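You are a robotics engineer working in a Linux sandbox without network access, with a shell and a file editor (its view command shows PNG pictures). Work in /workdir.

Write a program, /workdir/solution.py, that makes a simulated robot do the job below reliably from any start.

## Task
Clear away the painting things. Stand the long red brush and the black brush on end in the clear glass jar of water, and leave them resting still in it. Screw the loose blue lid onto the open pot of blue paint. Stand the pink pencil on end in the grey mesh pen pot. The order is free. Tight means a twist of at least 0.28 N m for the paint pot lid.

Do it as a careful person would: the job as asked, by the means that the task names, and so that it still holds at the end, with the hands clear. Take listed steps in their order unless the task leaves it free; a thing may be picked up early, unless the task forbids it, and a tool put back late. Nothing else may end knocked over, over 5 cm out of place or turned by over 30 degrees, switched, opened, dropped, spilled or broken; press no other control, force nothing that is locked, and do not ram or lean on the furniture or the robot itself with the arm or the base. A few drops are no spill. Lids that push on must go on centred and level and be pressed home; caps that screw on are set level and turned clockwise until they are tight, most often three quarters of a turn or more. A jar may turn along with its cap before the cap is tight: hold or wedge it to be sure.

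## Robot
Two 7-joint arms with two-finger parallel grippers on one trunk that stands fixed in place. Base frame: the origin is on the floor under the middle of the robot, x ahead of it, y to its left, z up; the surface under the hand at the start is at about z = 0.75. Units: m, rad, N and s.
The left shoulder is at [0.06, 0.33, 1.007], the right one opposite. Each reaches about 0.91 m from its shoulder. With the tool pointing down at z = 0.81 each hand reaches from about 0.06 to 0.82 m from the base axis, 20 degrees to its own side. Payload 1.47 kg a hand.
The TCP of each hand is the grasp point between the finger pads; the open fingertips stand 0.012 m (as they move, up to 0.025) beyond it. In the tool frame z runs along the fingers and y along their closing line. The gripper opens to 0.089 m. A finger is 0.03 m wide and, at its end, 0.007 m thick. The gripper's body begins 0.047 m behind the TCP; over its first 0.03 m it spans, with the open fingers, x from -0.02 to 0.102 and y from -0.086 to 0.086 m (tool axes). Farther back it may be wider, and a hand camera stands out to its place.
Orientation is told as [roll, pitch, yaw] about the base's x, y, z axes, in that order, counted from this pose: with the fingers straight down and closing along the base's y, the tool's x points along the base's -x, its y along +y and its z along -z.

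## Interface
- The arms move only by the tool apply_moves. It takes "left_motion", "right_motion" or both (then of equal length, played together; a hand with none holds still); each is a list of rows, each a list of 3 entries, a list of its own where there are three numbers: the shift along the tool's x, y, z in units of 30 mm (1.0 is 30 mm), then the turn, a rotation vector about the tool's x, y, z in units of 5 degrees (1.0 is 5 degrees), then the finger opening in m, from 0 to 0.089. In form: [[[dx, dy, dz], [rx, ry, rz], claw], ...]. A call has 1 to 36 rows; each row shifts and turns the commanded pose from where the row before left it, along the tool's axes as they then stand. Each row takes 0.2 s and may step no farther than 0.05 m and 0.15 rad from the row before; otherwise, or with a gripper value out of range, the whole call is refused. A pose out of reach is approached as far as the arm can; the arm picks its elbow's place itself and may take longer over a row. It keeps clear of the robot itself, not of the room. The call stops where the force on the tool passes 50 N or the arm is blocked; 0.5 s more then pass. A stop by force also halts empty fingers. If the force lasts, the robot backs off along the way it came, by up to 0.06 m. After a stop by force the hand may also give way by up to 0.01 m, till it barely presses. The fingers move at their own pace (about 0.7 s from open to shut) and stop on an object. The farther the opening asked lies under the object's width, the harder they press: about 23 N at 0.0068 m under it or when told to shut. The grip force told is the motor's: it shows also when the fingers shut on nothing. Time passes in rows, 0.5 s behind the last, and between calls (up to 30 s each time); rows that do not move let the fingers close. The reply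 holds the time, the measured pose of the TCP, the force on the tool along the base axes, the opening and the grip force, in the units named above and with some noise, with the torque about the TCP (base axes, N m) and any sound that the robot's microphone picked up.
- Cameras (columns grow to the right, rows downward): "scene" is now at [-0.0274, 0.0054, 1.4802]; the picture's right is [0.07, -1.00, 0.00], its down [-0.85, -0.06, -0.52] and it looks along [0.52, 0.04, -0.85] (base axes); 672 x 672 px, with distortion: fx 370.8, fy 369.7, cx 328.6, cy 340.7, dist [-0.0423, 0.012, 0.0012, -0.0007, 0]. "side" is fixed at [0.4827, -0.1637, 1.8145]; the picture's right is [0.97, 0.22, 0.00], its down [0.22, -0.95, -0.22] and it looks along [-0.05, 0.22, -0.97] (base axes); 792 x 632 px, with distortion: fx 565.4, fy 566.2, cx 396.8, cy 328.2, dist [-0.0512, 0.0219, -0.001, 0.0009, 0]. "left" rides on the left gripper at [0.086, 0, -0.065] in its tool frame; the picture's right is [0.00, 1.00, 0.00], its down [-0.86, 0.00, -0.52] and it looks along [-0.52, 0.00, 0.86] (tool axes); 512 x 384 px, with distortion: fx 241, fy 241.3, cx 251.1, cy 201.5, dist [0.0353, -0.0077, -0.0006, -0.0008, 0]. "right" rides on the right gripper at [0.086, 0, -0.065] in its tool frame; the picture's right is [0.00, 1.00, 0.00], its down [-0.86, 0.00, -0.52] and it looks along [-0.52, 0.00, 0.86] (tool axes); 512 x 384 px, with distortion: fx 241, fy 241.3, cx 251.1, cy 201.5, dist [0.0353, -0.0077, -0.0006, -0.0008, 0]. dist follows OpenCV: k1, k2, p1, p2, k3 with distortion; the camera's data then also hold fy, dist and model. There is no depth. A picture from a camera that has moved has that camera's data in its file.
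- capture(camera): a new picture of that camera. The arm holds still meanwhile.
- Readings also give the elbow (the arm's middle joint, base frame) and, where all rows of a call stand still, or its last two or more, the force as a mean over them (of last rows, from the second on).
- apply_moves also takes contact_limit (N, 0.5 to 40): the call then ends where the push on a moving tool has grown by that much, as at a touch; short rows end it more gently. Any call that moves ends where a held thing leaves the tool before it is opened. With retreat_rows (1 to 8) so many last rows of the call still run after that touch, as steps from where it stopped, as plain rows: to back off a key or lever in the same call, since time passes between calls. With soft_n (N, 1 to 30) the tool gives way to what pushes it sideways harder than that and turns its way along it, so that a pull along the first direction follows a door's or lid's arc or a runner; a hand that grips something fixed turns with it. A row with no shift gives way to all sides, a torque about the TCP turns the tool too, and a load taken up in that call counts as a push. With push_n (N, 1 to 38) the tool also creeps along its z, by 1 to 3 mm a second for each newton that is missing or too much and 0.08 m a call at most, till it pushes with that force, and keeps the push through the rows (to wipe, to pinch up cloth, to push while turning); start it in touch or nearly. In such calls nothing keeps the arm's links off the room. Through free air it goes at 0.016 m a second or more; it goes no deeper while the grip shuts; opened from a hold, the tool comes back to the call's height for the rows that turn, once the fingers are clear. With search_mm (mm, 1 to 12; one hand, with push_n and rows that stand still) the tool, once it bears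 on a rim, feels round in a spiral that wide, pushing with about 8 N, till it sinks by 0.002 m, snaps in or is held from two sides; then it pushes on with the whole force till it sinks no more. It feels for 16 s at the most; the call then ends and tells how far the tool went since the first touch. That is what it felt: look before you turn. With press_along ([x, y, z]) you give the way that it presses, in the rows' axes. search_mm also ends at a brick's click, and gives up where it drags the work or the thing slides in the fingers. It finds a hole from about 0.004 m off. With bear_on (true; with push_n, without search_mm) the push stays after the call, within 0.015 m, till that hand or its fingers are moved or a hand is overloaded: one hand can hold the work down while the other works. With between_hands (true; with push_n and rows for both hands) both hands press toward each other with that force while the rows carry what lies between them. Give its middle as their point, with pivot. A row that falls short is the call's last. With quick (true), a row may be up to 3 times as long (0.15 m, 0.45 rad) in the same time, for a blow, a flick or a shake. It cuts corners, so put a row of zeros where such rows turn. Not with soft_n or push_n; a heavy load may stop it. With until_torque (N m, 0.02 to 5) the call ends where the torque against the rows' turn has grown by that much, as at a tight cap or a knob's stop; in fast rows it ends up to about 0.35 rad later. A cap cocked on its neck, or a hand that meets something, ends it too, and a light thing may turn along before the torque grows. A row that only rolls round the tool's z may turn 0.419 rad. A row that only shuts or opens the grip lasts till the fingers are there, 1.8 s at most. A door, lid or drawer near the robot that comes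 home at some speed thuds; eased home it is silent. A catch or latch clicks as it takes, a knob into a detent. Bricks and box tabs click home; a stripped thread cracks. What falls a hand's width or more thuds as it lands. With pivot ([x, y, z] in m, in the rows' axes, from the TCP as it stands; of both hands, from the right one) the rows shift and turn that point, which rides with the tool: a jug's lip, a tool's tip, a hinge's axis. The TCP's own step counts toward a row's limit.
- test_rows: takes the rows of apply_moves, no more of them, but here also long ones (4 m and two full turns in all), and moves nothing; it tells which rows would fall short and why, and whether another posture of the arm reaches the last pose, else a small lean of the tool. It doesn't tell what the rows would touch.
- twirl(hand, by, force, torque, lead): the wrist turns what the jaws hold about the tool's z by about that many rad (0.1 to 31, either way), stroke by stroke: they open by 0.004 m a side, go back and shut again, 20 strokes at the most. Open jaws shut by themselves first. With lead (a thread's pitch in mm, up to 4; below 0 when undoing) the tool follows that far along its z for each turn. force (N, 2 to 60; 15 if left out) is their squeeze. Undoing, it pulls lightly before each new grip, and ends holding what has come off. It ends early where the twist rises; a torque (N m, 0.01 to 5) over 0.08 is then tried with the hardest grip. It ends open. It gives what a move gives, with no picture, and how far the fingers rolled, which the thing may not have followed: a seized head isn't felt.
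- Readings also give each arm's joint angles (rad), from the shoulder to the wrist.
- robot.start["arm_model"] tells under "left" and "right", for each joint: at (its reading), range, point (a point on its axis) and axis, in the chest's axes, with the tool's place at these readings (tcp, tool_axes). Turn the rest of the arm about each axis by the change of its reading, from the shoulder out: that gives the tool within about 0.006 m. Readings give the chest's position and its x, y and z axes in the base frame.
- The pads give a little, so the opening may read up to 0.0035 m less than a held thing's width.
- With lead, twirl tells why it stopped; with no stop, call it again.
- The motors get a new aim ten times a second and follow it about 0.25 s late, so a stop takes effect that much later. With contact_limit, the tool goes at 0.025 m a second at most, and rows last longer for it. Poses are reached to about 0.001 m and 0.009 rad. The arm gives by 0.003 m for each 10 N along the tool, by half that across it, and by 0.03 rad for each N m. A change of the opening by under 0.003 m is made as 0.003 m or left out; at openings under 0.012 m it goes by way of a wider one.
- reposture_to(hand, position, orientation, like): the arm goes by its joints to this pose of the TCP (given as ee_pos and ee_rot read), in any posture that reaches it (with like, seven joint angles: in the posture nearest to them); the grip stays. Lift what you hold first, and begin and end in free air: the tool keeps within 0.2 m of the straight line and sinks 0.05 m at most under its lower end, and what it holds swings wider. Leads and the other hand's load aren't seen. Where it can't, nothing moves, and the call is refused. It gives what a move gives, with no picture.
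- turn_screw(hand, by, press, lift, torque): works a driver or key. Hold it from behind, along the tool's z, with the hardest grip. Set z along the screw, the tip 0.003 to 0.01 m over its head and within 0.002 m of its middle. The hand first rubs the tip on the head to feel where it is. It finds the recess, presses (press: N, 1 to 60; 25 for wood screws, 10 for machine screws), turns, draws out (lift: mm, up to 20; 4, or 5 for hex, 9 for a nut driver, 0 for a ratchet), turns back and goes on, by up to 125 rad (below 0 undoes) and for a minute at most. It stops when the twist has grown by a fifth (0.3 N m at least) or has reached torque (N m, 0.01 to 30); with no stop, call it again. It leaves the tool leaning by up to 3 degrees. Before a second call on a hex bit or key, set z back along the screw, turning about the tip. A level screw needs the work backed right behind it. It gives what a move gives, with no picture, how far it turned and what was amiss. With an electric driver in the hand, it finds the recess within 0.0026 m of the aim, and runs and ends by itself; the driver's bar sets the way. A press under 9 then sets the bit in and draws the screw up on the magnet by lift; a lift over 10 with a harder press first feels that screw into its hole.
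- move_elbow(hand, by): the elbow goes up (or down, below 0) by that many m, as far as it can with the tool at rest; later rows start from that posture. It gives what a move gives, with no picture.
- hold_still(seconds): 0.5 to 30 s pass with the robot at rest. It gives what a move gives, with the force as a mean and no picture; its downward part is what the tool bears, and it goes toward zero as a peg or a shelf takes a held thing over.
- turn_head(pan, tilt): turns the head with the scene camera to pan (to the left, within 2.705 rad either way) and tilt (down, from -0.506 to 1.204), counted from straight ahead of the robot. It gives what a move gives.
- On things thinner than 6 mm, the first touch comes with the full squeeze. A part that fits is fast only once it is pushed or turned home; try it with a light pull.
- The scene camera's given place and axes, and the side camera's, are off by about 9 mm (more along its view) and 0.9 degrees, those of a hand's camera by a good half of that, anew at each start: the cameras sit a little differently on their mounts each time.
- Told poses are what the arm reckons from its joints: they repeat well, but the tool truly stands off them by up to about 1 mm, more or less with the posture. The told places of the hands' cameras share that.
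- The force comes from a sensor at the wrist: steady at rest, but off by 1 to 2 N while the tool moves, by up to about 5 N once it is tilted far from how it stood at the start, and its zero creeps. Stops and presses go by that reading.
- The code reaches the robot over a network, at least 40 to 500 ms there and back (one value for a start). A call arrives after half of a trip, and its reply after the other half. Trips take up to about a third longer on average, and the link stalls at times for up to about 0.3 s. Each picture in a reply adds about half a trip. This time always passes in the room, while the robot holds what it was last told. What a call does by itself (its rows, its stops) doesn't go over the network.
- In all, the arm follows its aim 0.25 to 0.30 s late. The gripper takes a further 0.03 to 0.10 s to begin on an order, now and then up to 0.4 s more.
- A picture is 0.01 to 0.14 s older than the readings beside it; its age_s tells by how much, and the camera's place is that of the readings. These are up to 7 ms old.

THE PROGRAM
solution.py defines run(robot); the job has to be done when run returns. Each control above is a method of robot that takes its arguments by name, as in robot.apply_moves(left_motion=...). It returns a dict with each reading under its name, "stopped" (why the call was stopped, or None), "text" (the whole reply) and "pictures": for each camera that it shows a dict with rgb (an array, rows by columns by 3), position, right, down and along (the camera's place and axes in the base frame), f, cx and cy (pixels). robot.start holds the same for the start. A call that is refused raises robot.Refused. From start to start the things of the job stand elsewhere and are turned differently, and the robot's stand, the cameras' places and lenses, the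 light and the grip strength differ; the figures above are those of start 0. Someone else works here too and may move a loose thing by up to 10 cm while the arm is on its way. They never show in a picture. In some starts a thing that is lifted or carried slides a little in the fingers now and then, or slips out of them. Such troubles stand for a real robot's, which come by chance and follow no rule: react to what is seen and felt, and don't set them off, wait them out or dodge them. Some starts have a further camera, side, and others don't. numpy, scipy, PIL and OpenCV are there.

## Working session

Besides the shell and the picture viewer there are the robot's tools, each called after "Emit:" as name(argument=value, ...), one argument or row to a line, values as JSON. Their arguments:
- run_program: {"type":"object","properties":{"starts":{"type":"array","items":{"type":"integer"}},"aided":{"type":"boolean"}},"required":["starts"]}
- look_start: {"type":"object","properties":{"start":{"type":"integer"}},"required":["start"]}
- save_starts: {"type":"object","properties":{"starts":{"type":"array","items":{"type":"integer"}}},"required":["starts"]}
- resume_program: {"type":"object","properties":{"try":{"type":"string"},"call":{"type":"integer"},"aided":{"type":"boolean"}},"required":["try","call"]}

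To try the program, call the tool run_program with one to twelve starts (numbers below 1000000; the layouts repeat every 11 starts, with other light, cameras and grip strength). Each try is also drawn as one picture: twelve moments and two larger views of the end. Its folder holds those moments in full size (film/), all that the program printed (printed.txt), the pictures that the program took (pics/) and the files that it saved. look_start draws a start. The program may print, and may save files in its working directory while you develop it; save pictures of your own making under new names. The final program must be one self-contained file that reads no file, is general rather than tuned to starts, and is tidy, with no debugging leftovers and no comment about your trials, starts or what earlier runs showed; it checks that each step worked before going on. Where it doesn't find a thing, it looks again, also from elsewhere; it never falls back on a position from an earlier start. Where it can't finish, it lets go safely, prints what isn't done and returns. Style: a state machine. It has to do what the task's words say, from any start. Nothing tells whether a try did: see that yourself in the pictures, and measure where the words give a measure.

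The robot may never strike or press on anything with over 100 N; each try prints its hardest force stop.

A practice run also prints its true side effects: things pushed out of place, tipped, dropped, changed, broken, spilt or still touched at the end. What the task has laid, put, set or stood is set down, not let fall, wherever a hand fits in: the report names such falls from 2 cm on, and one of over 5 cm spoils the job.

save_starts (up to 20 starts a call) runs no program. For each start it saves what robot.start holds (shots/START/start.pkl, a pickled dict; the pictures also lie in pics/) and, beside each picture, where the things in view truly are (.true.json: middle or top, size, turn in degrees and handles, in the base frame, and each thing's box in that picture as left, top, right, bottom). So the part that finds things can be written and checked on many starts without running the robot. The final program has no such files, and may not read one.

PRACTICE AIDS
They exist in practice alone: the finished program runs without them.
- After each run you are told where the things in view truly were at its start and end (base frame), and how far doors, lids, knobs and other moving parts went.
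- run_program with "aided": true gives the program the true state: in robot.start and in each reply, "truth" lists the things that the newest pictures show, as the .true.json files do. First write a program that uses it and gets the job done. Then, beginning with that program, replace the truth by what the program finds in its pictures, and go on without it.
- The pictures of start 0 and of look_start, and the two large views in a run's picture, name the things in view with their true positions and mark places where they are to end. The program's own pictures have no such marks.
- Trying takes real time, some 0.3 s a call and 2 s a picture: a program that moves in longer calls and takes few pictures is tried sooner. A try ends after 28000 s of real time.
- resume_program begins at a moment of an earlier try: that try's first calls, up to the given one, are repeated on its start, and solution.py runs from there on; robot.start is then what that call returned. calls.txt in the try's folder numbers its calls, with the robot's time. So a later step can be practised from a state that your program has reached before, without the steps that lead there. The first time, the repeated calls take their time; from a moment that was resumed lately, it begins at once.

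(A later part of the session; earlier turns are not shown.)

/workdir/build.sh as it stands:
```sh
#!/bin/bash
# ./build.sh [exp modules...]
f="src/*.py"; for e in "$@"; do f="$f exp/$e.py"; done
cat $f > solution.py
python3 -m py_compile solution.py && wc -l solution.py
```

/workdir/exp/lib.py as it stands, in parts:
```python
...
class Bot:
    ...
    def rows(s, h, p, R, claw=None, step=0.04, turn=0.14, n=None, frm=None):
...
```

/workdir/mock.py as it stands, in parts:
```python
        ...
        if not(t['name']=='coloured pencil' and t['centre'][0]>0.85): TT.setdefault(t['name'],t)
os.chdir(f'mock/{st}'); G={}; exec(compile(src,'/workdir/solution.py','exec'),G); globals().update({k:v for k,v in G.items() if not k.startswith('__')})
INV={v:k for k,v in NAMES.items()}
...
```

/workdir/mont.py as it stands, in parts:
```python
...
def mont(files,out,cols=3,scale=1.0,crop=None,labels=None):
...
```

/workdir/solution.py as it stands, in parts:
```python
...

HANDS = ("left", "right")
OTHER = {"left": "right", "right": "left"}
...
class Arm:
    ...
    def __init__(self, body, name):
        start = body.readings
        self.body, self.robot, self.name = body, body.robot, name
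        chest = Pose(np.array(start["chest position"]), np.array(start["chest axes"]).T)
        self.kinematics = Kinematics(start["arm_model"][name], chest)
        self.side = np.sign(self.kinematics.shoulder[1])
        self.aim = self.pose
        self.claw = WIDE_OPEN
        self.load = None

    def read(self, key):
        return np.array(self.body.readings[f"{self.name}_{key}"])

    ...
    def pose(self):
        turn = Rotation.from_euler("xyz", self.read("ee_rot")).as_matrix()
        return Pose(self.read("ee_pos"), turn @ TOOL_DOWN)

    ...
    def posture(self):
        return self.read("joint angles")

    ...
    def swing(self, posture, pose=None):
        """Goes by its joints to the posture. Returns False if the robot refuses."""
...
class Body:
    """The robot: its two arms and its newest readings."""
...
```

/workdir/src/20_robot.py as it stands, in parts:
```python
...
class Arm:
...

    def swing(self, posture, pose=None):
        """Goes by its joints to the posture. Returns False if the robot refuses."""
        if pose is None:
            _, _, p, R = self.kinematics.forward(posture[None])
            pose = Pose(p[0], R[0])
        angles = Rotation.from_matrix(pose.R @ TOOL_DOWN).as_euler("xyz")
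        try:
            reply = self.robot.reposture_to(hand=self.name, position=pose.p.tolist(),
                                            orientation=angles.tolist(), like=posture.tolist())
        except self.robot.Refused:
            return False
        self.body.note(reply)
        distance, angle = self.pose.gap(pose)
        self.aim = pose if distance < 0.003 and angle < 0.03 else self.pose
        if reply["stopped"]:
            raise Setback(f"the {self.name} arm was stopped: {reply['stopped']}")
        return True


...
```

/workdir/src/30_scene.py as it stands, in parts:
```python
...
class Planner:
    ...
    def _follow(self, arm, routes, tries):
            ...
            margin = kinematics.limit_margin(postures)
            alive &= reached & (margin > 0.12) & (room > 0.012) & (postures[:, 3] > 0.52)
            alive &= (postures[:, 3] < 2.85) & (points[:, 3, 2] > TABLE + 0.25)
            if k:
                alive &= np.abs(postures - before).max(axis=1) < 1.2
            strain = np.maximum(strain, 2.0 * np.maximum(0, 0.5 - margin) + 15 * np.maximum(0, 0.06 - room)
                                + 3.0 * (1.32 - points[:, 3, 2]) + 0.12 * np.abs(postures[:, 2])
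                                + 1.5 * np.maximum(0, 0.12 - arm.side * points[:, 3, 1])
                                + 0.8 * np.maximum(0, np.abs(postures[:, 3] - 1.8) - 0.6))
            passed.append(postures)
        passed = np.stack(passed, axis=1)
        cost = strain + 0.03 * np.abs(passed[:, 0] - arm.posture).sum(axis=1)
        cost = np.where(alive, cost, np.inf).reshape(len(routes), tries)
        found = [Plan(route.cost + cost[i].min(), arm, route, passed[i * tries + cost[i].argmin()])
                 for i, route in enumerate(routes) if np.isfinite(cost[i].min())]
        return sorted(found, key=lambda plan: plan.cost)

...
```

View /workdir/runs/012_start2/film.png

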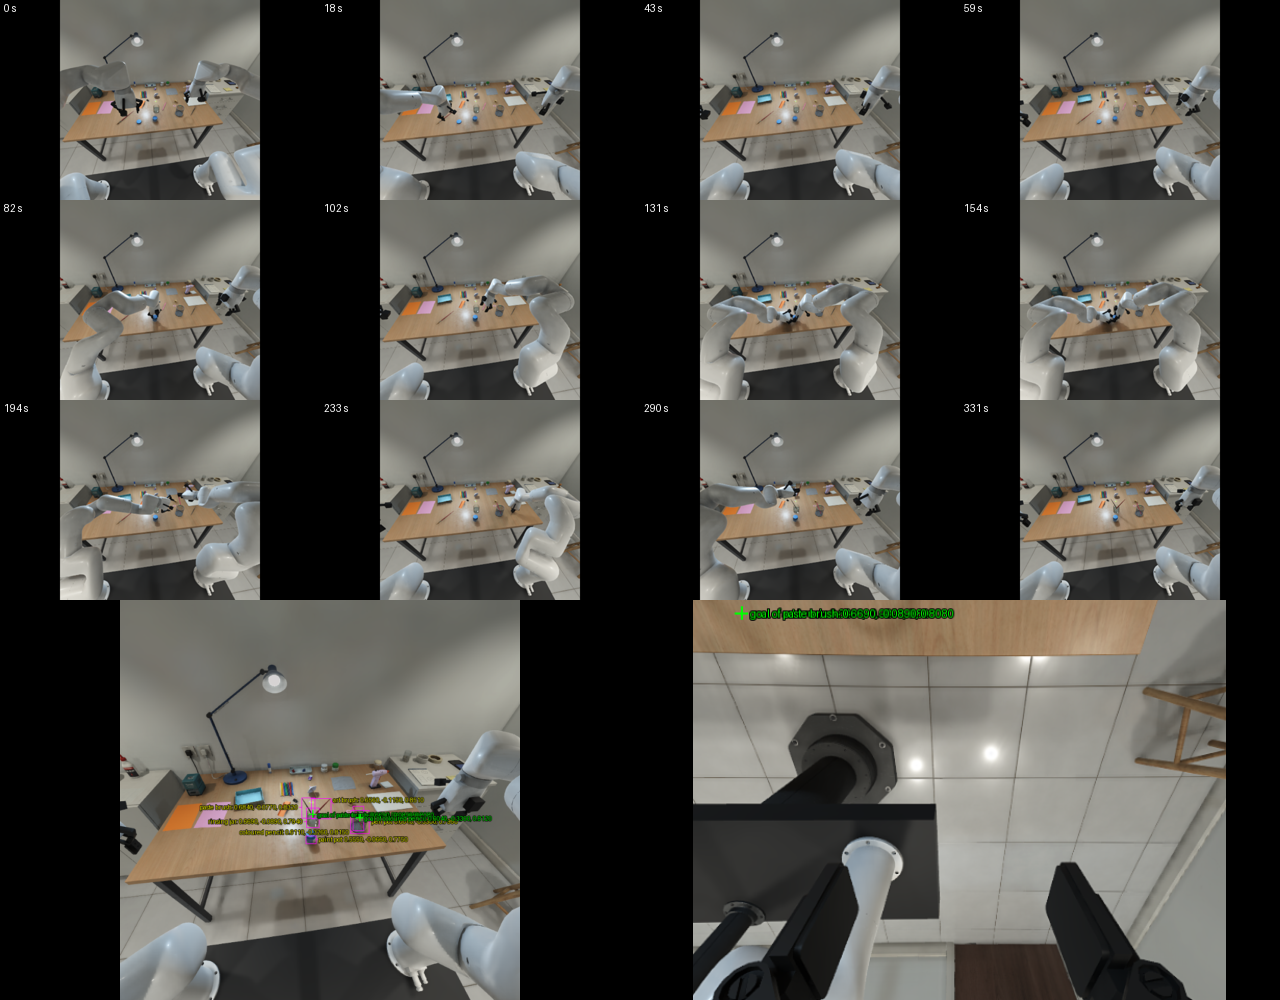

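```bash
cd /workdir; sed -n '160,172p' runs/012_start7/calls.txt; cat > exp/e10.py <<'EOF'
def run(robot):
    b=Body(robot); a=b.arms['right']; a.claw=0.0
    np.set_printoptions(precision=3,suppress=True)
    print(a.posture,a.pose.p,a.read('elbow'),a.opening, b.arms['left'].posture)
    q=a.posture.copy()
    for j,d in ((6,0.3*-np.sign(q[6])),(0,0.2),(1,-0.2),(4,0.3)):
        g=a.posture.copy(); g[j]+=d; print(j,a.swing(g),a.posture)
EOF
cat src/[1-3]*.py exp/e10.py > solution.py; python3 - <<'EOF'
s=open('/workdir/solution.py').read()
s=s.replace('start["arm_model"][name]','MODEL[name]')
import pickle
st=pickle.load(open('/workdir/shots/7/start.pkl','rb'))
s=s.replace('HANDS = (','MODEL=%r\nHANDS = ('%st['arm_model'],1)
open('/workdir/solution.py','w').write(s)
EOF
```

```text
160 225.9 s apply_moves
161 228.8 s apply_moves
162 229.7 s apply_moves
163 231.0 s apply_moves
164 232.6 s apply_moves
165 232.7 s capture
166 235.6 s reposture_to
167 237.1 s apply_moves
168 238.2 s apply_moves
169 239.4 s apply_moves
170 241.9 s apply_moves
171 243.0 s apply_moves
172 243.9 s apply_moves
```

Emit:
resume_program(
  try="012_start7",
  call=164,
)

```text
start 7: the program ran to its end; ended at 237 s after 4 calls; force stops 0; side effects: paste brush is still touched; picture: runs/013_start7/film.png
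truly, at the start (base frame, m): art brush middle [0.589, 0.325, 0.755], turned 140.0 degrees; rinsing jar middle [0.541, 0.112, 0.794], turned -32.0 degrees; paste brush middle [0.349, -0.348, 0.754], turned 99.0 degrees; paint pot middle [0.375, 0.041, 0.775], turned -140.0 degrees; coloured pencil middle [0.6, -0.134, 0.753], turned -138.0 degrees; pen pot middle [0.421, -0.175, 0.799], turned 29.0 degrees; paint pot lid middle [0.45, 0.15, 0.756], turned -90.0 degrees
truly, at the end (base frame, m): art brush middle [0.589, 0.325, 0.755], turned 140.0 degrees; rinsing jar middle [0.541, 0.112, 0.794], turned -32.0 degrees; paste brush middle [0.291, -0.214, 0.887], turned 84.0 degrees; paint pot middle [0.377, 0.038, 0.775], turned -154.0 degrees; coloured pencil middle [0.42, -0.167, 0.815], turned -81.0 degrees; pen pot middle [0.421, -0.175, 0.799], turned 29.0 degrees; paint pot lid middle [0.377, 0.038, 0.798], turned 169.0 degrees; paper swim ring middle [0.635, -0.265, 0.75], its own corners [[0.624, -0.254, 0.75], [0.624, -0.276, 0.75], [0.646, -0.276, 0.75], [0.646, -0.254, 0.75]], 100% lying open; paper swim ring middle [0.63, -0.335, 0.75], its own corners [[0.619, -0.324, 0.75], [0.619, -0.346, 0.75], [0.641, -0.346, 0.75], [0.641, -0.325, 0.75]], 100% lying open; wooden parasol stand middle [0.7, -0.295, 0.763], turned -90.0 degrees
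truly, parts that move: black binder clip upper wire turns from 0 (shut) to 160 (open) degrees: -0 at the start, -0 to -0 on the way, -0 at the end; black binder clip jaw turns from 0 (shut) to 38 (open) degrees: -0 at the start, -0 to -0 on the way, -0 at the end; hot glue rod slides from 0 (shut) to 45 (open) mm: 0 at the start, 0 to 0 on the way, 0 at the end; glue gun switch slides from 0 (shut) to 8 (open) mm: 0 at the start, 0 to 0 on the way, 0 at the end
[ 1.674 -0.819 -1.372  2.346  2.258 -1.187 -0.911] [ 0.354 -0.382  0.885] [ 0.133 -0.531  1.215] 0.0055 [-0.55  -0.511  0.005  2.194  0.     1.459  1.026]
6 True [ 1.676 -0.803 -1.379  2.339  2.271 -1.178 -0.621]
0 True [ 1.873 -0.784 -1.384  2.334  2.288 -1.168 -0.637]
1 True [ 1.864 -0.972 -1.384  2.335  2.297 -1.155 -0.648]
4 True [ 1.862 -0.983 -1.375  2.339  2.588 -1.159 -0.634]
```

```bash
cd /workdir; python3 - <<'EOF'
s=open('src/20_robot.py').read()
s=s.replace('''    def swing(self, posture, pose=None):
        """Goes by its joints to the posture. Returns False if the robot refuses."""''','''    def swing(self, posture, pose=None, halvings=2):
        """Goes by its joints to the posture, in parts if need be. Returns False if the robot refuses."""''')
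s=s.replace('''        except self.robot.Refused:
            return False''','''        except self.robot.Refused:
            return (halvings > 0 and self.swing((self.posture + posture) / 2, None, halvings - 1)
                    and self.swing(posture, pose, halvings - 1))''')
open('src/20_robot.py','w').write(s)
s=open('src/30_scene.py').read()
s=s.replace('''                                + 0.8 * np.maximum(0, np.abs(postures[:, 3] - 1.8) - 0.6))''','''                                + 0.8 * np.maximum(0, np.abs(postures[:, 3] - 1.8) - 0.6)
                                + 0.6 * np.maximum(0, np.abs(postures[:, 4]) - 1.5))''')
open('src/30_scene.py','w').write(s)
EOF
./build.sh trace stub
```

```text
1445 solution.py
```

Emit:
run_program(
  starts=[11,12,14,15,16,17,18,19,20,21],
  aided=true,
)

```text
start 11: the program ran to its end; ended at 386 s after 240 calls; force stops 0; side effects: none; picture: runs/014_start11/film.png
truly, at the start (base frame, m): art brush middle [0.508, 0.383, 0.755], turned 42.0 degrees; rinsing jar middle [0.44, 0.105, 0.794], turned 127.0 degrees; paste brush middle [0.569, -0.177, 0.754], turned 178.0 degrees; paint pot middle [0.689, 0.089, 0.775], turned 27.0 degrees; coloured pencil middle [0.718, -0.114, 0.753], turned -123.0 degrees; pen pot middle [0.574, -0.26, 0.799], turned -142.0 degrees; paint pot lid middle [0.5, 0.2, 0.756], turned -90.0 degrees
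truly, at the end (base frame, m): art brush middle [0.456, 0.081, 0.851], turned 113.0 degrees; rinsing jar middle [0.44, 0.105, 0.794], turned 127.0 degrees; paste brush middle [0.429, 0.12, 0.831], turned -58.0 degrees; paint pot middle [0.691, 0.086, 0.775], turned 14.0 degrees; coloured pencil middle [0.584, -0.276, 0.821], turned -60.0 degrees; pen pot middle [0.575, -0.262, 0.799], turned -143.0 degrees
truly, parts that move: black binder clip upper wire turns from 0 (shut) to 160 (open) degrees: -0 at the start, -0 to -0 on the way, -0 at the end; black binder clip jaw turns from 0 (shut) to 38 (open) degrees: -0 at the start, -0 to -0 on the way, -0 at the end; black binder clip lower wire turns from 0 (shut) to 160 (open) degrees: -0 at the start, -0 to -0 on the way, -0 at the end; hot glue rod slides from 0 (shut) to 45 (open) mm: 0 at the start, 0 to 0 on the way, 0 at the end
the lid is tight at a twist of 0.45 N m
done: screw the lid tight onto the paint pot
done: stand the pencil in the pen pot
done: stand the black brush in the jar
done: stand the red brush in the jar

start 12: the program ran to its end; ended at 508 s after 342 calls; force stops 0; side effects: paste brush was dropped, not set down; picture: runs/014_start12/film.png
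truly, at the start (base frame, m): art brush middle [0.589, 0.292, 0.755], turned -98.0 degrees; rinsing jar middle [0.496, -0.029, 0.794], turned -99.0 degrees; paste brush middle [0.503, -0.431, 0.754], turned -5.0 degrees; paint pot middle [0.642, 0.085, 0.775], turned 152.0 degrees; coloured pencil middle [0.697, -0.035, 0.753], turned -33.0 degrees; pen pot middle [0.566, -0.221, 0.799], turned -149.0 degrees; paint pot lid middle [0.5, 0.15, 0.756], turned -90.0 degrees
truly, at the end (base frame, m): art brush middle [0.523, -0.019, 0.851], turned -160.0 degrees; rinsing jar middle [0.496, -0.029, 0.794], turned -99.0 degrees; paste brush middle [0.462, 0.031, 0.753], turned 0.0 degrees; paint pot middle [0.644, 0.082, 0.775], turned 127.0 degrees; coloured pencil middle [0.566, -0.213, 0.815], turned -99.0 degrees; pen pot middle [0.566, -0.221, 0.799], turned -149.0 degrees
truly, parts that move: black binder clip upper wire turns from 0 (shut) to 160 (open) degrees: -0 at the start, -0 to -0 on the way, -0 at the end; black binder clip jaw turns from 0 (shut) to 38 (open) degrees: -0 at the start, -0 to -0 on the way, -0 at the end; black binder clip lower wire turns from 0 (shut) to 160 (open) degrees: -0 at the start, -0 to -0 on the way, -0 at the end; hot glue rod slides from 0 (shut) to 45 (open) mm: 0 at the start, 0 to 0 on the way, 0 at the end; glue gun switch slides from 0 (shut) to 8 (open) mm: 0 at the start, 0 to 0 on the way, 0 at the end
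the lid is tight at a twist of 0.48 N m
STAND_STICK: the right arm was stopped: stopped (right hand): the held thing left the tool; the commanded pose is now the measured one
TAKE_STICK: the right arm was stopped: stopped in row 4 (right hand): the held thing left the tool; the commanded pose is now the measured one
TAKE_STICK: the fingers did not close on the black brush
TAKE_STICK: the fingers did not close on the black brush
TAKE_STICK: the fingers did not close on the black brush
STAND_STICK: the right arm was stopped: stopped (right hand): the held thing left the tool; the commanded pose is now the measured one
done: screw the lid tight onto the paint pot
done: stand the pencil in the pen pot
NOT DONE: stand the black brush in the jar
done: stand the red brush in the jar

start 14: the program ran to its end; ended at 497 s after 319 calls; force stops 0; side effects: none; picture: runs/014_start14/film.png
truly, at the start (base frame, m): art brush middle [0.564, 0.3, 0.755], turned 51.0 degrees; rinsing jar middle [0.695, -0.025, 0.794], turned -170.0 degrees; paste brush middle [0.542, -0.378, 0.754], turned 133.0 degrees; paint pot middle [0.435, -0.009, 0.775], turned 68.0 degrees; coloured pencil middle [0.688, -0.178, 0.753], turned -143.0 degrees; pen pot middle [0.417, -0.242, 0.799], turned 93.0 degrees; paint pot lid middle [0.5, 0.15, 0.756], turned -90.0 degrees
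truly, at the end (base frame, m): art brush middle [0.723, -0.032, 0.851], turned 173.0 degrees; rinsing jar middle [0.695, -0.025, 0.794], turned -170.0 degrees; paste brush middle [0.714, -0.021, 0.832], turned 173.0 degrees; paint pot middle [0.436, -0.013, 0.775], turned 57.0 degrees; coloured pencil middle [0.573, -0.146, 0.753], turned -109.0 degrees; pen pot middle [0.417, -0.242, 0.799], turned 93.0 degrees
truly, parts that move: black binder clip upper wire turns from 0 (shut) to 160 (open) degrees: -0 at the start, -0 to -0 on the way, -0 at the end; black binder clip jaw turns from 0 (shut) to 38 (open) degrees: -0 at the start, -0 to -0 on the way, -0 at the end; black binder clip lower wire turns from 0 (shut) to 160 (open) degrees: -0 at the start, -0 to -0 on the way, -0 at the end
the lid is tight at a twist of 0.47 N m
STAND_STICK: the right arm was stopped: stopped (right hand): the held thing left the tool; the commanded pose is now the measured one
TAKE_STICK: the fingers did not close on the pencil
TAKE_STICK: the fingers did not close on the pencil
TAKE_STICK: the fingers did not close on the pencil
TAKE_STICK: the fingers did not close on the pencil
TAKE_STICK: the fingers did not close on the pencil
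done: screw the lid tight onto the paint pot
NOT DONE: stand the pencil in the pen pot
done: stand the black brush in the jar
done: stand the red brush in the jar

start 15: the program ran to its end; ended at 314 s after 230 calls; force stops 0; side effects: none; picture: runs/014_start15/film.png
truly, at the start (base frame, m): art brush middle [0.595, 0.184, 0.755], turned -14.0 degrees; rinsing jar middle [0.506, -0.05, 0.794], turned -168.0 degrees; paste brush middle [0.641, -0.309, 0.754], turned 35.0 degrees; paint pot middle [0.68, 0.031, 0.775], turned 68.0 degrees; coloured pencil middle [0.724, -0.159, 0.753], turned 3.0 degrees; pen pot middle [0.499, -0.211, 0.799], turned -76.0 degrees; paint pot lid middle [0.55, 0.1, 0.756], turned -90.0 degrees
truly, at the end (base frame, m): art brush middle [0.527, -0.07, 0.851], turned 144.0 degrees; rinsing jar middle [0.506, -0.05, 0.794], turned -168.0 degrees; paste brush middle [0.524, -0.055, 0.831], turned 151.0 degrees; paint pot middle [0.681, 0.03, 0.775], turned 57.0 degrees; coloured pencil middle [0.509, -0.21, 0.817], turned 1.0 degrees; pen pot middle [0.499, -0.211, 0.799], turned -76.0 degrees
truly, parts that move: black binder clip jaw turns from 0 (shut) to 38 (open) degrees: -0 at the start, -0 to -0 on the way, -0 at the end; black binder clip upper wire turns from 0 (shut) to 160 (open) degrees: -0 at the start, -0 to -0 on the way, -0 at the end; black binder clip lower wire turns from 0 (shut) to 160 (open) degrees: -0 at the start, -0 to -0 on the way, -0 at the end
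the lid is tight at a twist of 0.47 N m
STAND_STICK: the right arm was stopped: stopped (right hand): the held thing left the tool; the commanded pose is now the measured one
done: screw the lid tight onto the paint pot
done: stand the pencil in the pen pot
done: stand the black brush in the jar
done: stand the red brush in the jar

start 16: the program ran to its end; ended at 288 s after 219 calls; force stops 0; side effects: none; picture: runs/014_start16/film.png
truly, at the start (base frame, m): art brush middle [0.538, 0.423, 0.755], turned 93.0 degrees; rinsing jar middle [0.601, 0.029, 0.794], turned 52.0 degrees; paste brush middle [0.446, -0.266, 0.754], turned -133.0 degrees; paint pot middle [0.462, 0.041, 0.775], turned 93.0 degrees; coloured pencil middle [0.693, -0.139, 0.753], turned 5.0 degrees; pen pot middle [0.441, -0.092, 0.799], turned -64.0 degrees; paint pot lid middle [0.5, 0.2, 0.756], turned -90.0 degrees
truly, at the end (base frame, m): art brush middle [0.622, 0.01, 0.851], turned 146.0 degrees; rinsing jar middle [0.601, 0.029, 0.794], turned 52.0 degrees; paste brush middle [0.6, 0.047, 0.831], turned -78.0 degrees; paint pot middle [0.466, 0.035, 0.775], turned 77.0 degrees; coloured pencil middle [0.439, -0.084, 0.815], turned -82.0 degrees; pen pot middle [0.441, -0.092, 0.799], turned -64.0 degrees
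truly, parts that move: black binder clip upper wire turns from 0 (shut) to 160 (open) degrees: -0 at the start, -0 to -0 on the way, -0 at the end; black binder clip jaw turns from 0 (shut) to 38 (open) degrees: -0 at the start, -0 to -0 on the way, -0 at the end; black binder clip lower wire turns from 0 (shut) to 160 (open) degrees: -0 at the start, -0 to -0 on the way, -0 at the end
the lid is tight at a twist of 0.45 N m
done: screw the lid tight onto the paint pot
done: stand the pencil in the pen pot
done: stand the black brush in the jar
done: stand the red brush in the jar

start 17: the program ran to its end; ended at 289 s after 214 calls; force stops 0; side effects: none; picture: runs/014_start17/film.png
truly, at the start (base frame, m): art brush middle [0.656, 0.194, 0.755], turned -4.0 degrees; rinsing jar middle [0.533, -0.192, 0.794], turned 69.0 degrees; paste brush middle [0.517, -0.507, 0.754], turned -15.0 degrees; paint pot middle [0.529, -0.029, 0.775], turned 31.0 degrees; coloured pencil middle [0.752, -0.223, 0.753], turned 66.0 degrees; pen pot middle [0.607, -0.412, 0.799], turned 81.0 degrees; paint pot lid middle [0.55, 0.1, 0.756], turned -90.0 degrees
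truly, at the end (base frame, m): art brush middle [0.526, -0.22, 0.852], turned 86.0 degrees; rinsing jar middle [0.533, -0.192, 0.794], turned 69.0 degrees; paste brush middle [0.541, -0.175, 0.831], turned -108.0 degrees; paint pot middle [0.53, -0.032, 0.775], turned 18.0 degrees; coloured pencil middle [0.611, -0.421, 0.815], turned 118.0 degrees; pen pot middle [0.608, -0.413, 0.799], turned 81.0 degrees
truly, parts that move: black binder clip jaw turns from 0 (shut) to 38 (open) degrees: -0 at the start, -0 to -0 on the way, -0 at the end; black binder clip upper wire turns from 0 (shut) to 160 (open) degrees: -0 at the start, -0 to -0 on the way, -0 at the end; black binder clip lower wire turns from 0 (shut) to 160 (open) degrees: -0 at the start, -0 to -0 on the way, -0 at the end
the lid is tight at a twist of 0.39 N m
done: screw the lid tight onto the paint pot
done: stand the pencil in the pen pot
done: stand the black brush in the jar
done: stand the red brush in the jar

start 18: the program ran to its end; ended at 326 s after 225 calls; force stops 0; side effects: none; picture: runs/014_start18/film.png
truly, at the start (base frame, m): art brush middle [0.589, 0.325, 0.755], turned 140.0 degrees; rinsing jar middle [0.541, 0.112, 0.794], turned -32.0 degrees; paste brush middle [0.349, -0.348, 0.754], turned 99.0 degrees; paint pot middle [0.375, 0.041, 0.775], turned -140.0 degrees; coloured pencil middle [0.6, -0.134, 0.753], turned -138.0 degrees; pen pot middle [0.421, -0.175, 0.799], turned 29.0 degrees; paint pot lid middle [0.45, 0.15, 0.756], turned -90.0 degrees
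truly, at the end (base frame, m): art brush middle [0.567, 0.098, 0.851], turned 161.0 degrees; rinsing jar middle [0.541, 0.112, 0.794], turned -32.0 degrees; paste brush middle [0.56, 0.11, 0.831], turned 163.0 degrees; paint pot middle [0.375, 0.04, 0.775], turned -143.0 degrees; coloured pencil middle [0.43, -0.191, 0.823], turned -61.0 degrees; pen pot middle [0.421, -0.173, 0.799], turned 29.0 degrees
truly, parts that move: black binder clip upper wire turns from 0 (shut) to 160 (open) degrees: -0 at the start, -0 to -0 on the way, -0 at the end; black binder clip jaw turns from 0 (shut) to 38 (open) degrees: -0 at the start, -0 to -0 on the way, -0 at the end; black binder clip lower wire turns from 0 (shut) to 160 (open) degrees: -0 at the start, -0 to -0 on the way, -0 at the end; hot glue rod slides from 0 (shut) to 45 (open) mm: 0 at the start, 0 to 0 on the way, 0 at the end
the lid is tight at a twist of 0.48 N m
TAKE_STICK: the fingers did not close on the red brush
done: screw the lid tight onto the paint pot
done: stand the pencil in the pen pot
done: stand the black brush in the jar
done: stand the red brush in the jar

start 19: the program ran to its end; ended at 350 s after 203 calls; force stops 0; side effects: none; picture: runs/014_start19/film.png
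truly, at the start (base frame, m): art brush middle [0.516, 0.374, 0.755], turned -162.0 degrees; rinsing jar middle [0.548, 0.021, 0.794], turned -39.0 degrees; paste brush middle [0.371, -0.052, 0.754], turned 53.0 degrees; paint pot middle [0.392, 0.093, 0.775], turned 125.0 degrees; coloured pencil middle [0.605, -0.087, 0.753], turned 2.0 degrees; pen pot middle [0.457, -0.271, 0.799], turned 2.0 degrees; paint pot lid middle [0.45, 0.2, 0.756], turned -90.0 degrees
truly, at the end (base frame, m): art brush middle [0.541, -0.007, 0.851], turned 82.0 degrees; rinsing jar middle [0.548, 0.021, 0.794], turned -39.0 degrees; paste brush middle [0.552, 0.003, 0.831], turned 88.0 degrees; paint pot middle [0.394, 0.09, 0.775], turned 121.0 degrees; coloured pencil middle [0.461, -0.257, 0.815], turned -76.0 degrees; pen pot middle [0.456, -0.267, 0.799], turned 2.0 degrees
truly, parts that move: black binder clip upper wire turns from 0 (shut) to 160 (open) degrees: -0 at the start, -0 to -0 on the way, -0 at the end; black binder clip jaw turns from 0 (shut) to 38 (open) degrees: -0 at the start, -0 to -0 on the way, -0 at the end; black binder clip lower wire turns from 0 (shut) to 160 (open) degrees: -0 at the start, -0 to -0 on the way, -0 at the end; hot glue rod slides from 0 (shut) to 45 (open) mm: 0 at the start, 0 to 0 on the way, 0 at the end; glue gun switch slides from 0 (shut) to 8 (open) mm: 0 at the start, 0 to 0 on the way, 0 at the end
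the lid is tight at a twist of 0.43 N m
done: screw the lid tight onto the paint pot
done: stand the pencil in the pen pot
done: stand the black brush in the jar
done: stand the red brush in the jar

start 20: the program ran to its end; ended at 291 s after 203 calls; force stops 0; side effects: none; picture: runs/014_start20/film.png
truly, at the start (base frame, m): art brush middle [0.544, 0.334, 0.755], turned 170.0 degrees; rinsing jar middle [0.631, 0.051, 0.794], turned 173.0 degrees; paste brush middle [0.531, -0.249, 0.754], turned 71.0 degrees; paint pot middle [0.483, 0.069, 0.775], turned 36.0 degrees; coloured pencil middle [0.673, -0.076, 0.753], turned 60.0 degrees; pen pot middle [0.376, -0.125, 0.799], turned 66.0 degrees; paint pot lid middle [0.45, 0.2, 0.756], turned -90.0 degrees
truly, at the end (base frame, m): art brush middle [0.657, 0.038, 0.851], turned 161.0 degrees; rinsing jar middle [0.631, 0.051, 0.794], turned 173.0 degrees; paste brush middle [0.65, 0.056, 0.832], turned 174.0 degrees; paint pot middle [0.485, 0.065, 0.775], turned 24.0 degrees; coloured pencil middle [0.383, -0.131, 0.815], turned 112.0 degrees; pen pot middle [0.376, -0.125, 0.799], turned 66.0 degrees
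truly, parts that move: black binder clip upper wire turns from 0 (shut) to 160 (open) degrees: -0 at the start, -0 to -0 on the way, -0 at the end; black binder clip jaw turns from 0 (shut) to 38 (open) degrees: -0 at the start, -0 to -0 on the way, -0 at the end; black binder clip lower wire turns from 0 (shut) to 160 (open) degrees: -0 at the start, -0 to -0 on the way, -0 at the end
the lid is tight at a twist of 0.52 N m
done: screw the lid tight onto the paint pot
done: stand the pencil in the pen pot
done: stand the black brush in the jar
done: stand the red brush in the jar

start 21: the program ran to its end; ended at 334 s after 211 calls; force stops 0; side effects: none; picture: runs/014_start21/film.png
truly, at the start (base frame, m): art brush middle [0.444, 0.431, 0.755], turned -44.0 degrees; rinsing jar middle [0.501, 0.025, 0.794], turned 127.0 degrees; paste brush middle [0.644, -0.319, 0.754], turned -178.0 degrees; paint pot middle [0.639, 0.13, 0.775], turned 135.0 degrees; coloured pencil middle [0.656, -0.124, 0.753], turned 136.0 degrees; pen pot middle [0.486, -0.323, 0.799], turned -103.0 degrees; paint pot lid middle [0.5, 0.2, 0.756], turned -90.0 degrees; paper slide middle [0.756, 0.163, 0.761], its own corners [[0.7, 0.208, 0.758], [0.685, 0.173, 0.758], [0.794, 0.132, 0.75], [0.805, 0.157, 0.75]], 75% lying open
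truly, at the end (base frame, m): art brush middle [0.499, -0.004, 0.851], turned 82.0 degrees; rinsing jar middle [0.501, 0.025, 0.794], turned 127.0 degrees; paste brush middle [0.491, 0.041, 0.831], turned -74.0 degrees; paint pot middle [0.643, 0.127, 0.775], turned 123.0 degrees; coloured pencil middle [0.489, -0.31, 0.817], turned 80.0 degrees; pen pot middle [0.487, -0.32, 0.799], turned -101.0 degrees
truly, parts that move: black binder clip upper wire turns from 0 (shut) to 160 (open) degrees: -0 at the start, -0 to -0 on the way, -0 at the end; black binder clip jaw turns from 0 (shut) to 38 (open) degrees: -0 at the start, -0 to -0 on the way, -0 at the end; black binder clip lower wire turns from 0 (shut) to 160 (open) degrees: -0 at the start, -0 to -0 on the way, -0 at the end; hot glue rod slides from 0 (shut) to 45 (open) mm: 0 at the start, 0 to 0 on the way, 0 at the end; glue gun trigger slides from 0 (shut) to 10 (open) mm: -0 at the start, -0 to -0 on the way, -0 at the end
the lid is tight at a twist of 0.45 N m
done: screw the lid tight onto the paint pot
done: stand the pencil in the pen pot
done: stand the black brush in the jar
done: stand the red brush in the jar
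```

```bash
cd /workdir
cat > show.py <<'EOF'
import sys,pickle,glob,numpy as np
np.set_printoptions(precision=4,suppress=True)
d,name=sys.argv[1],sys.argv[2]; lo,hi=(int(x) for x in sys.argv[3:5]) if len(sys.argv)>3 else (0,999)
for f in sorted(glob.glob(d+'/v*.pkl'))[lo:hi]:
    v=pickle.load(open(f,'rb')); t=v['truth'].get(name)
    if not t or (v['job']!=name and name in('pencil','black brush','red brush')): continue
    s=''
    for h,a in v['arms'].items():
        if a['load']: s=f"{h} local {(np.array(t['centre'])-a['p'])@a['R']} guess {a['load'][1].reshape(-1,3).mean(0)} w {a['opening']}"
    print(f[-7:-4],v['caller'],t['centre'],t['yaw'],t.get('tilt'),s)
EOF
python3 show.py runs/014_start12 'black brush' | awk '$2!="look_down"'; grep -v "view\|CHOOSE\|CALIB\|SURVEY\|RECOVER" runs/014_start12/log.txt | grep -A16 "TAKE_STICK black" | cut -c1-140 | head -24; python3 show.py runs/014_start14 pencil | awk '$2!="look_down"'; python3 show.py runs/014_start15 'black brush' | awk '$2!="look_down"';python3 show.py runs/014_start15 'pencil' | awk '$2!="look_down"'; python3 show.py runs/014_start18 'red brush' | awk '$2!="look_down"'
```

```text
031 reach_for [0.503, -0.431, 0.754] -5.0 0 
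032 _pick [0.502, -0.431, 0.864] -5.0 0 right local [-0.0338 -0.0001  0.0207] guess [-0.0337  0.      0.0216] w 0.0056
037 reach_for [0.508, -0.439, 0.754] -2.0 0 
042 reach_for [0.506, -0.439, 0.754] -2.0 0 
053 reach_for [0.551, -0.374, 0.753] 13.0 72 
058 reach_for [0.553, -0.381, 0.754] 11.0 54 
063 reach_for [0.553, -0.381, 0.754] 12.0 36 
064 _pick [0.553, -0.381, 0.863] 13.0 35 right local [-0.043  -0.0001  0.022 ] guess [-0.0427  0.      0.0227] w 0.0048
065 look_across [0.51, -0.009, 0.933] -158.0 89 right local [-0.0427  0.0002  0.0226] guess [-0.0427  0.      0.0227] w 0.0048
066 _line_up [0.514, -0.007, 0.949] -177.0 82 right local [-0.0418  0.0003  0.0226] guess [-0.0427  0.      0.0226] w 0.0048
 198.6 TAKE_STICK black brush call 147 cpu 5
 210.1    plan reach the black brush right n 3 rank 0 cost 1.58 route 0.88 [0.124 0.   ]
 220.2 STAND_STICK black brush call 160 cpu 6
 223.0    refused reposture_to it found no way there; nothing moved
 223.0    stopped reposture_to 163 stopped (right hand): the held thing left the tool; the commanded pose is now the measured one
 223.0    sound 163 heard: thud
 224.4    noplan the jar 84 [0.021, 0.021, 0.021, 0.021, 0.021, 0.021] [0.1266]
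 224.4 !! Setback('the right arm was stopped: stopped (right hand): the held thing left the tool; the commanded pose is now the measured one
 243.4 TAKE_STICK black brush call 178 cpu 7
 246.8    plan reach the black brush right n 3 rank 0 cost 2.34 route 1.70 [0.124 0.   ]
 256.3    stopped apply_moves 187 stopped in row 4 (right hand): the held thing left the tool; the commanded pose is now the measured one
 257.6 !! Setback('the right arm was stopped: stopped in row 4 (right hand): the held thing left the tool; the commanded pose is now the mea
 280.4 TAKE_STICK black brush call 202 cpu 8
 283.7    plan reach the black brush right n 3 rank 0 cost 2.26 route 1.70 [0.124 0.   ]
 292.7 !! Setback('the fingers did not close on the black brush')
 323.3 TAKE_STICK red brush call 225 cpu 8
 328.0    plan reach the red brush left n 3 rank 0 cost 0.37 route 0.00 [0.126 0.   ]
 337.9 STAND_STICK red brush call 236 cpu 8
 344.1    plan the jar left n 96 rank 0 cost 0.51 route 0.07 [0.3491 0.     0.    ]
 346.4    plan look at the jar right n 45 rank 0 cost 2.03 route 1.86 
 346.4       held red brush (array([-0.0137,  0.    ,  0.0213]), -160.0, 74) guess [-0.0132  0.      0.0219]
 360.3 CHECK_STICK red brush call 250 cpu 10
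 364.7 TAKE_STICK black brush call 254 cpu 10
 369.7    plan reach the black brush right n 3 rank 0 cost 0.62 route 0.00 [0.116 0.   ]
025 reach_for [0.688, -0.178, 0.753] -143.0 0 
026 _pick [0.686, -0.177, 0.861] -143.0 11 right local [-0.0564  0.0012  0.0245] guess [-0.0562  0.      0.024 ] w 0.0061
031 reach_for [0.573, -0.146, 0.753] -109.0 120 
036 reach_for [0.573, -0.146, 0.753] -109.0 120 
053 reach_for [0.573, -0.146, 0.753] -109.0 120 
058 reach_for [0.573, -0.146, 0.753] -109.0 120 
063 reach_for [0.573, -0.146, 0.753] -109.0 120 
035 reach_for [0.641, -0.309, 0.754] 35.0 0 
036 _pick [0.641, -0.31, 0.864] 35.0 1 right local [-0.0264 -0.0009  0.0206] guess [-0.026   0.      0.0218] w 0.0061
037 look_across [0.531, -0.071, 0.948] 141.0 70 right local [-0.0254 -0.0002  0.0225] guess [-0.026   0.      0.0218] w 0.0061
038 _insert [0.523, -0.064, 0.837] 141.0 68 right local [-0.0257  0.0002  0.0224] guess [-0.0254  0.      0.0225] w 0.0061
039 check [0.52, -0.061, 0.831] 141.0 59 
040 check [0.52, -0.061, 0.831] 141.0 59 
023 reach_for [0.724, -0.159, 0.753] 3.0 0 
024 _pick [0.724, -0.161, 0.861] 3.0 9 right local [-0.0576 -0.0014  0.0237] guess [-0.057   0.      0.0234] w 0.0061
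029 reach_for [0.571, -0.024, 0.753] 64.0 180 
030 _pick [0.571, -0.023, 0.863] 64.0 180 left local [-0.0563  0.0007  0.021 ] guess [-0.0573  0.      0.0217] w 0.0072
031 look_across [0.531, -0.211, 0.942] 0.0 115 left local [-0.0569  0.0002  0.0221] guess [-0.0573  0.      0.0217] w 0.0072
032 _insert [0.517, -0.211, 0.823] 0.0 116 left local [-0.057  -0.0002  0.0213] guess [-0.0569  0.      0.0221] w 0.0072
033 check [0.509, -0.21, 0.817] 1.0 125 
034 check [0.509, -0.21, 0.817] 1.0 125 
035 reach_for [0.589, 0.325, 0.755] 140.0 0 
040 reach_for [0.509, 0.332, 0.755] 143.0 0 
041 _pick [0.509, 0.332, 0.864] 143.0 0 left local [-0.013  -0.0007  0.0209] guess [-0.013   0.      0.0218] w 0.0081
042 look_across [0.563, 0.089, 0.971] 160.0 81 left local [-0.0141 -0.0001  0.0217] guess [-0.013   0.      0.0218] w 0.0081
043 _insert [0.557, 0.091, 0.861] 170.0 76 left local [-0.0132  0.0004  0.021 ] guess [-0.0141  0.      0.0217] w 0.0081
044 check [0.567, 0.098, 0.851] 161.0 80 
045 check [0.567, 0.098, 0.851] 161.0 80 
```

```bash
cd /workdir; cat > data.py <<'EOF'
import glob,pickle,numpy as np
def load(pattern='runs/014_*',caller=None,job=None,state=None):
    out=[]
    for f in sorted(glob.glob(pattern+'/v*.pkl')):
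        v=pickle.load(open(f,'rb')); v['file']=f; v['id']=f.split('/')[1].replace('_start','s')+'/'+f[-7:-4]
        if (caller is None or v['caller'] in caller.split()) and (job is None or v['job']==job) and (state is None or v['state']==state): out.append(v)
    return out
EOF
python3 - <<'EOF'
from data import *; from mont import mont
V=load('runs/014_start16'); print([(i,v['caller']) for i,v in enumerate(V)])
pick=[12,15,1,16,17,18]
mont([V[i]['picture']['rgb'] for i in pick],'v/a.png',3,1.0,None,[f"{i} {V[i]['caller']}" for i in pick])
EOF
```

```text
[(0, 'look_down'), (1, 'calibrate'), (2, 'calibrate'), (3, 'calibrate'), (4, 'calibrate'), (5, 'calibrate'), (6, 'look_down'), (7, 'calibrate'), (8, 'calibrate'), (9, 'calibrate'), (10, 'calibrate'), (11, 'calibrate'), (12, 'look_down'), (13, 'look_down'), (14, 'look_down'), (15, 'look_down'), (16, 'reach_for'), (17, 'seat'), (18, '_is_seated'), (19, '_check_lid'), (20, 'tighten'), (21, 'tighten'), (22, '_check_lid'), (23, 'reach_for'), (24, '_pick'), (25, 'look_across'), (26, '_insert'), (27, 'check'), (28, 'check'), (29, 'reach_for'), (30, '_pick'), (31, 'look_across'), (32, '_insert'), (33, 'check'), (34, 'check'), (35, 'reach_for'), (36, '_pick'), (37, 'look_across'), (38, '_line_up'), (39, '_insert'), (40, 'check'), (41, 'check')]
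```

View /workdir/v/a.png

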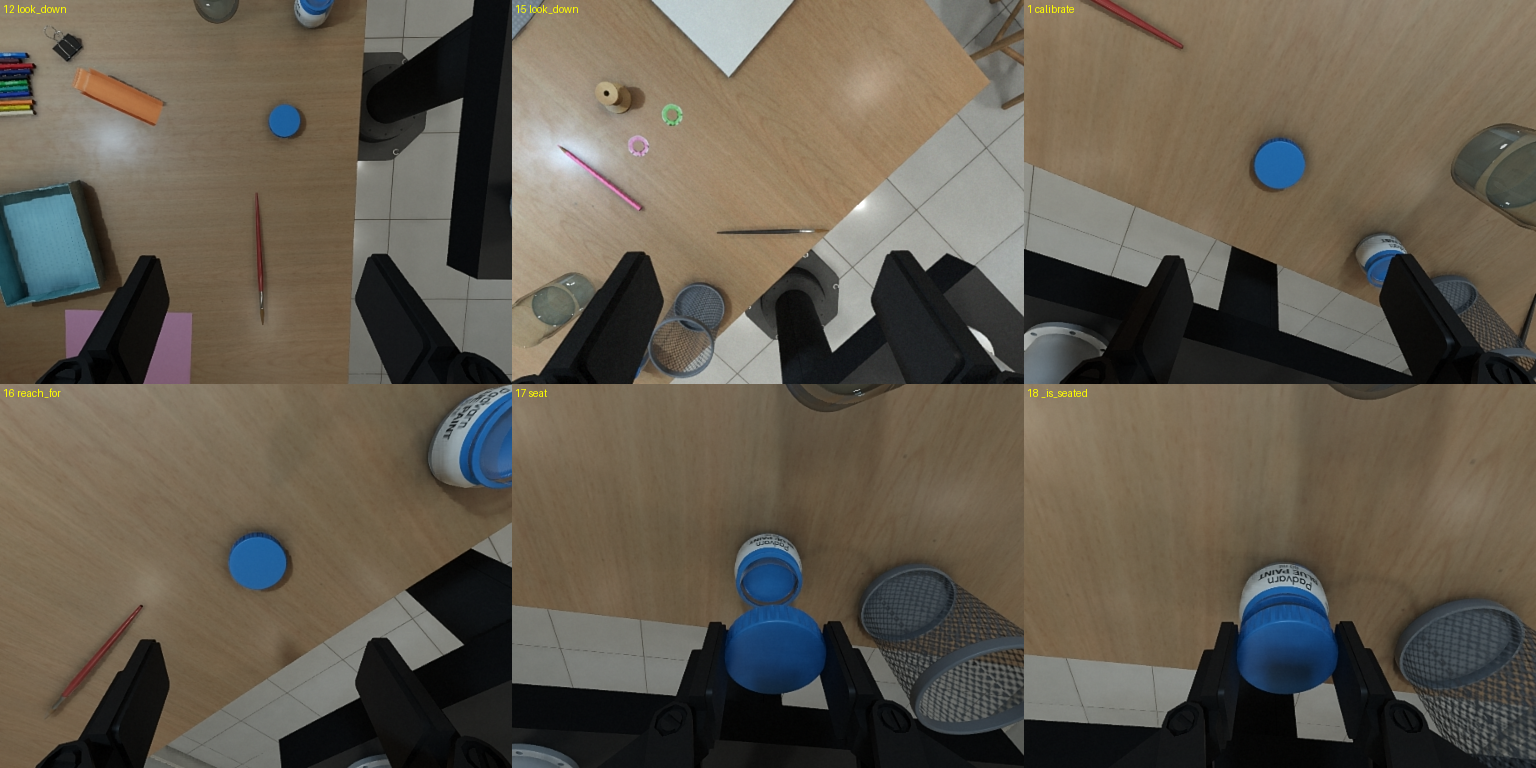

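```bash
cd /workdir; python3 - <<'EOF'
from data import *; from mont import mont
V=load('runs/014_start16')
pick=[21,25,26,27,29,30,37,39,41]
mont([V[i]['picture']['rgb'] for i in pick],'v/a.png',3,1.0,None,[f"{i} {V[i]['caller']}" for i in pick])
EOF
```

```text
(no output)
```

View /workdir/v/a.png

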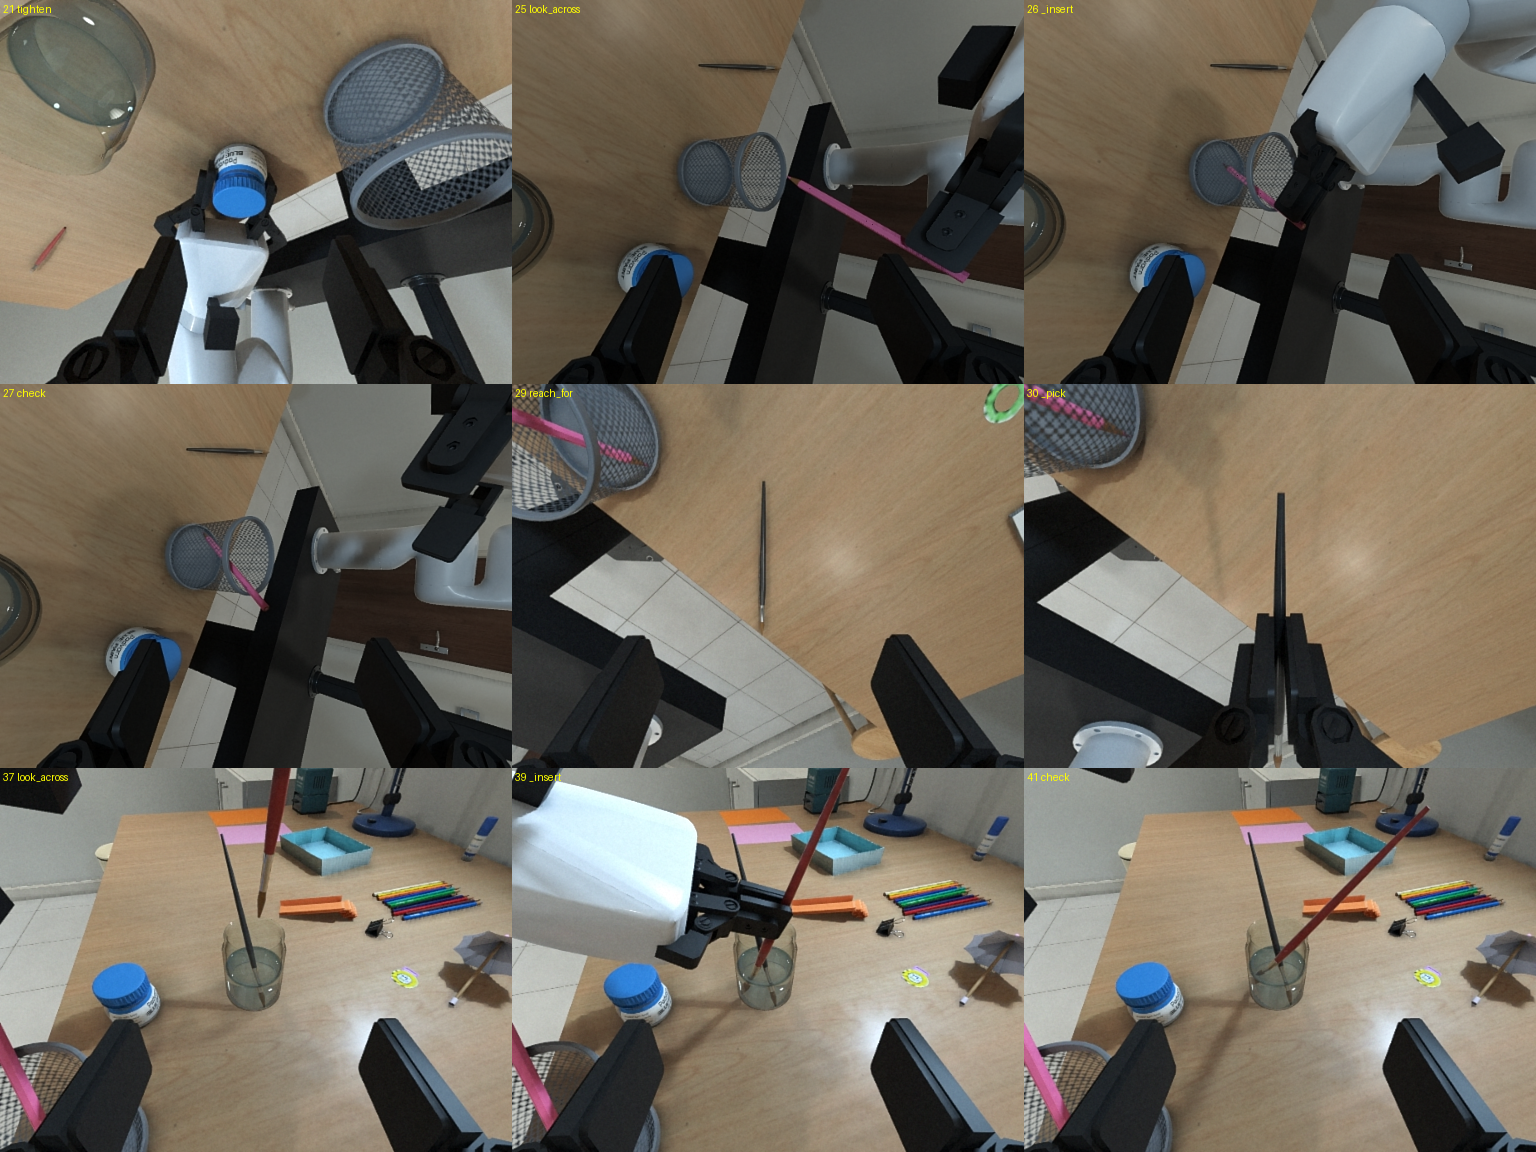

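```bash
cd /workdir; python3 - <<'EOF'
from data import *; from mont import mont
import cv2,sys; sys.path.insert(0,'/tmp')
V=load(caller='seat')
ims=[cv2.resize(v['picture']['rgb'][135:325,195:315],None,fx=2.5,fy=2.5,interpolation=cv2.INTER_CUBIC) for v in V[:5]]
top=np.hstack(ims)
W=load(caller='reach_for',state='take_stick'); rows=[]
for job in ('pencil','black brush','red brush'):
    ws=[w for w in W if w['job']==job]
    rows.append(np.hstack([cv2.resize(np.rot90(w['picture']['rgb'][55:285,232:272]).copy(),(750,130),interpolation=cv2.INTER_CUBIC) for w in (ws[0],ws[-2])]))
from PIL import Image; Image.fromarray(np.vstack([top]+rows)).save('v/a.png')
EOF
```

```text
(no output)
```

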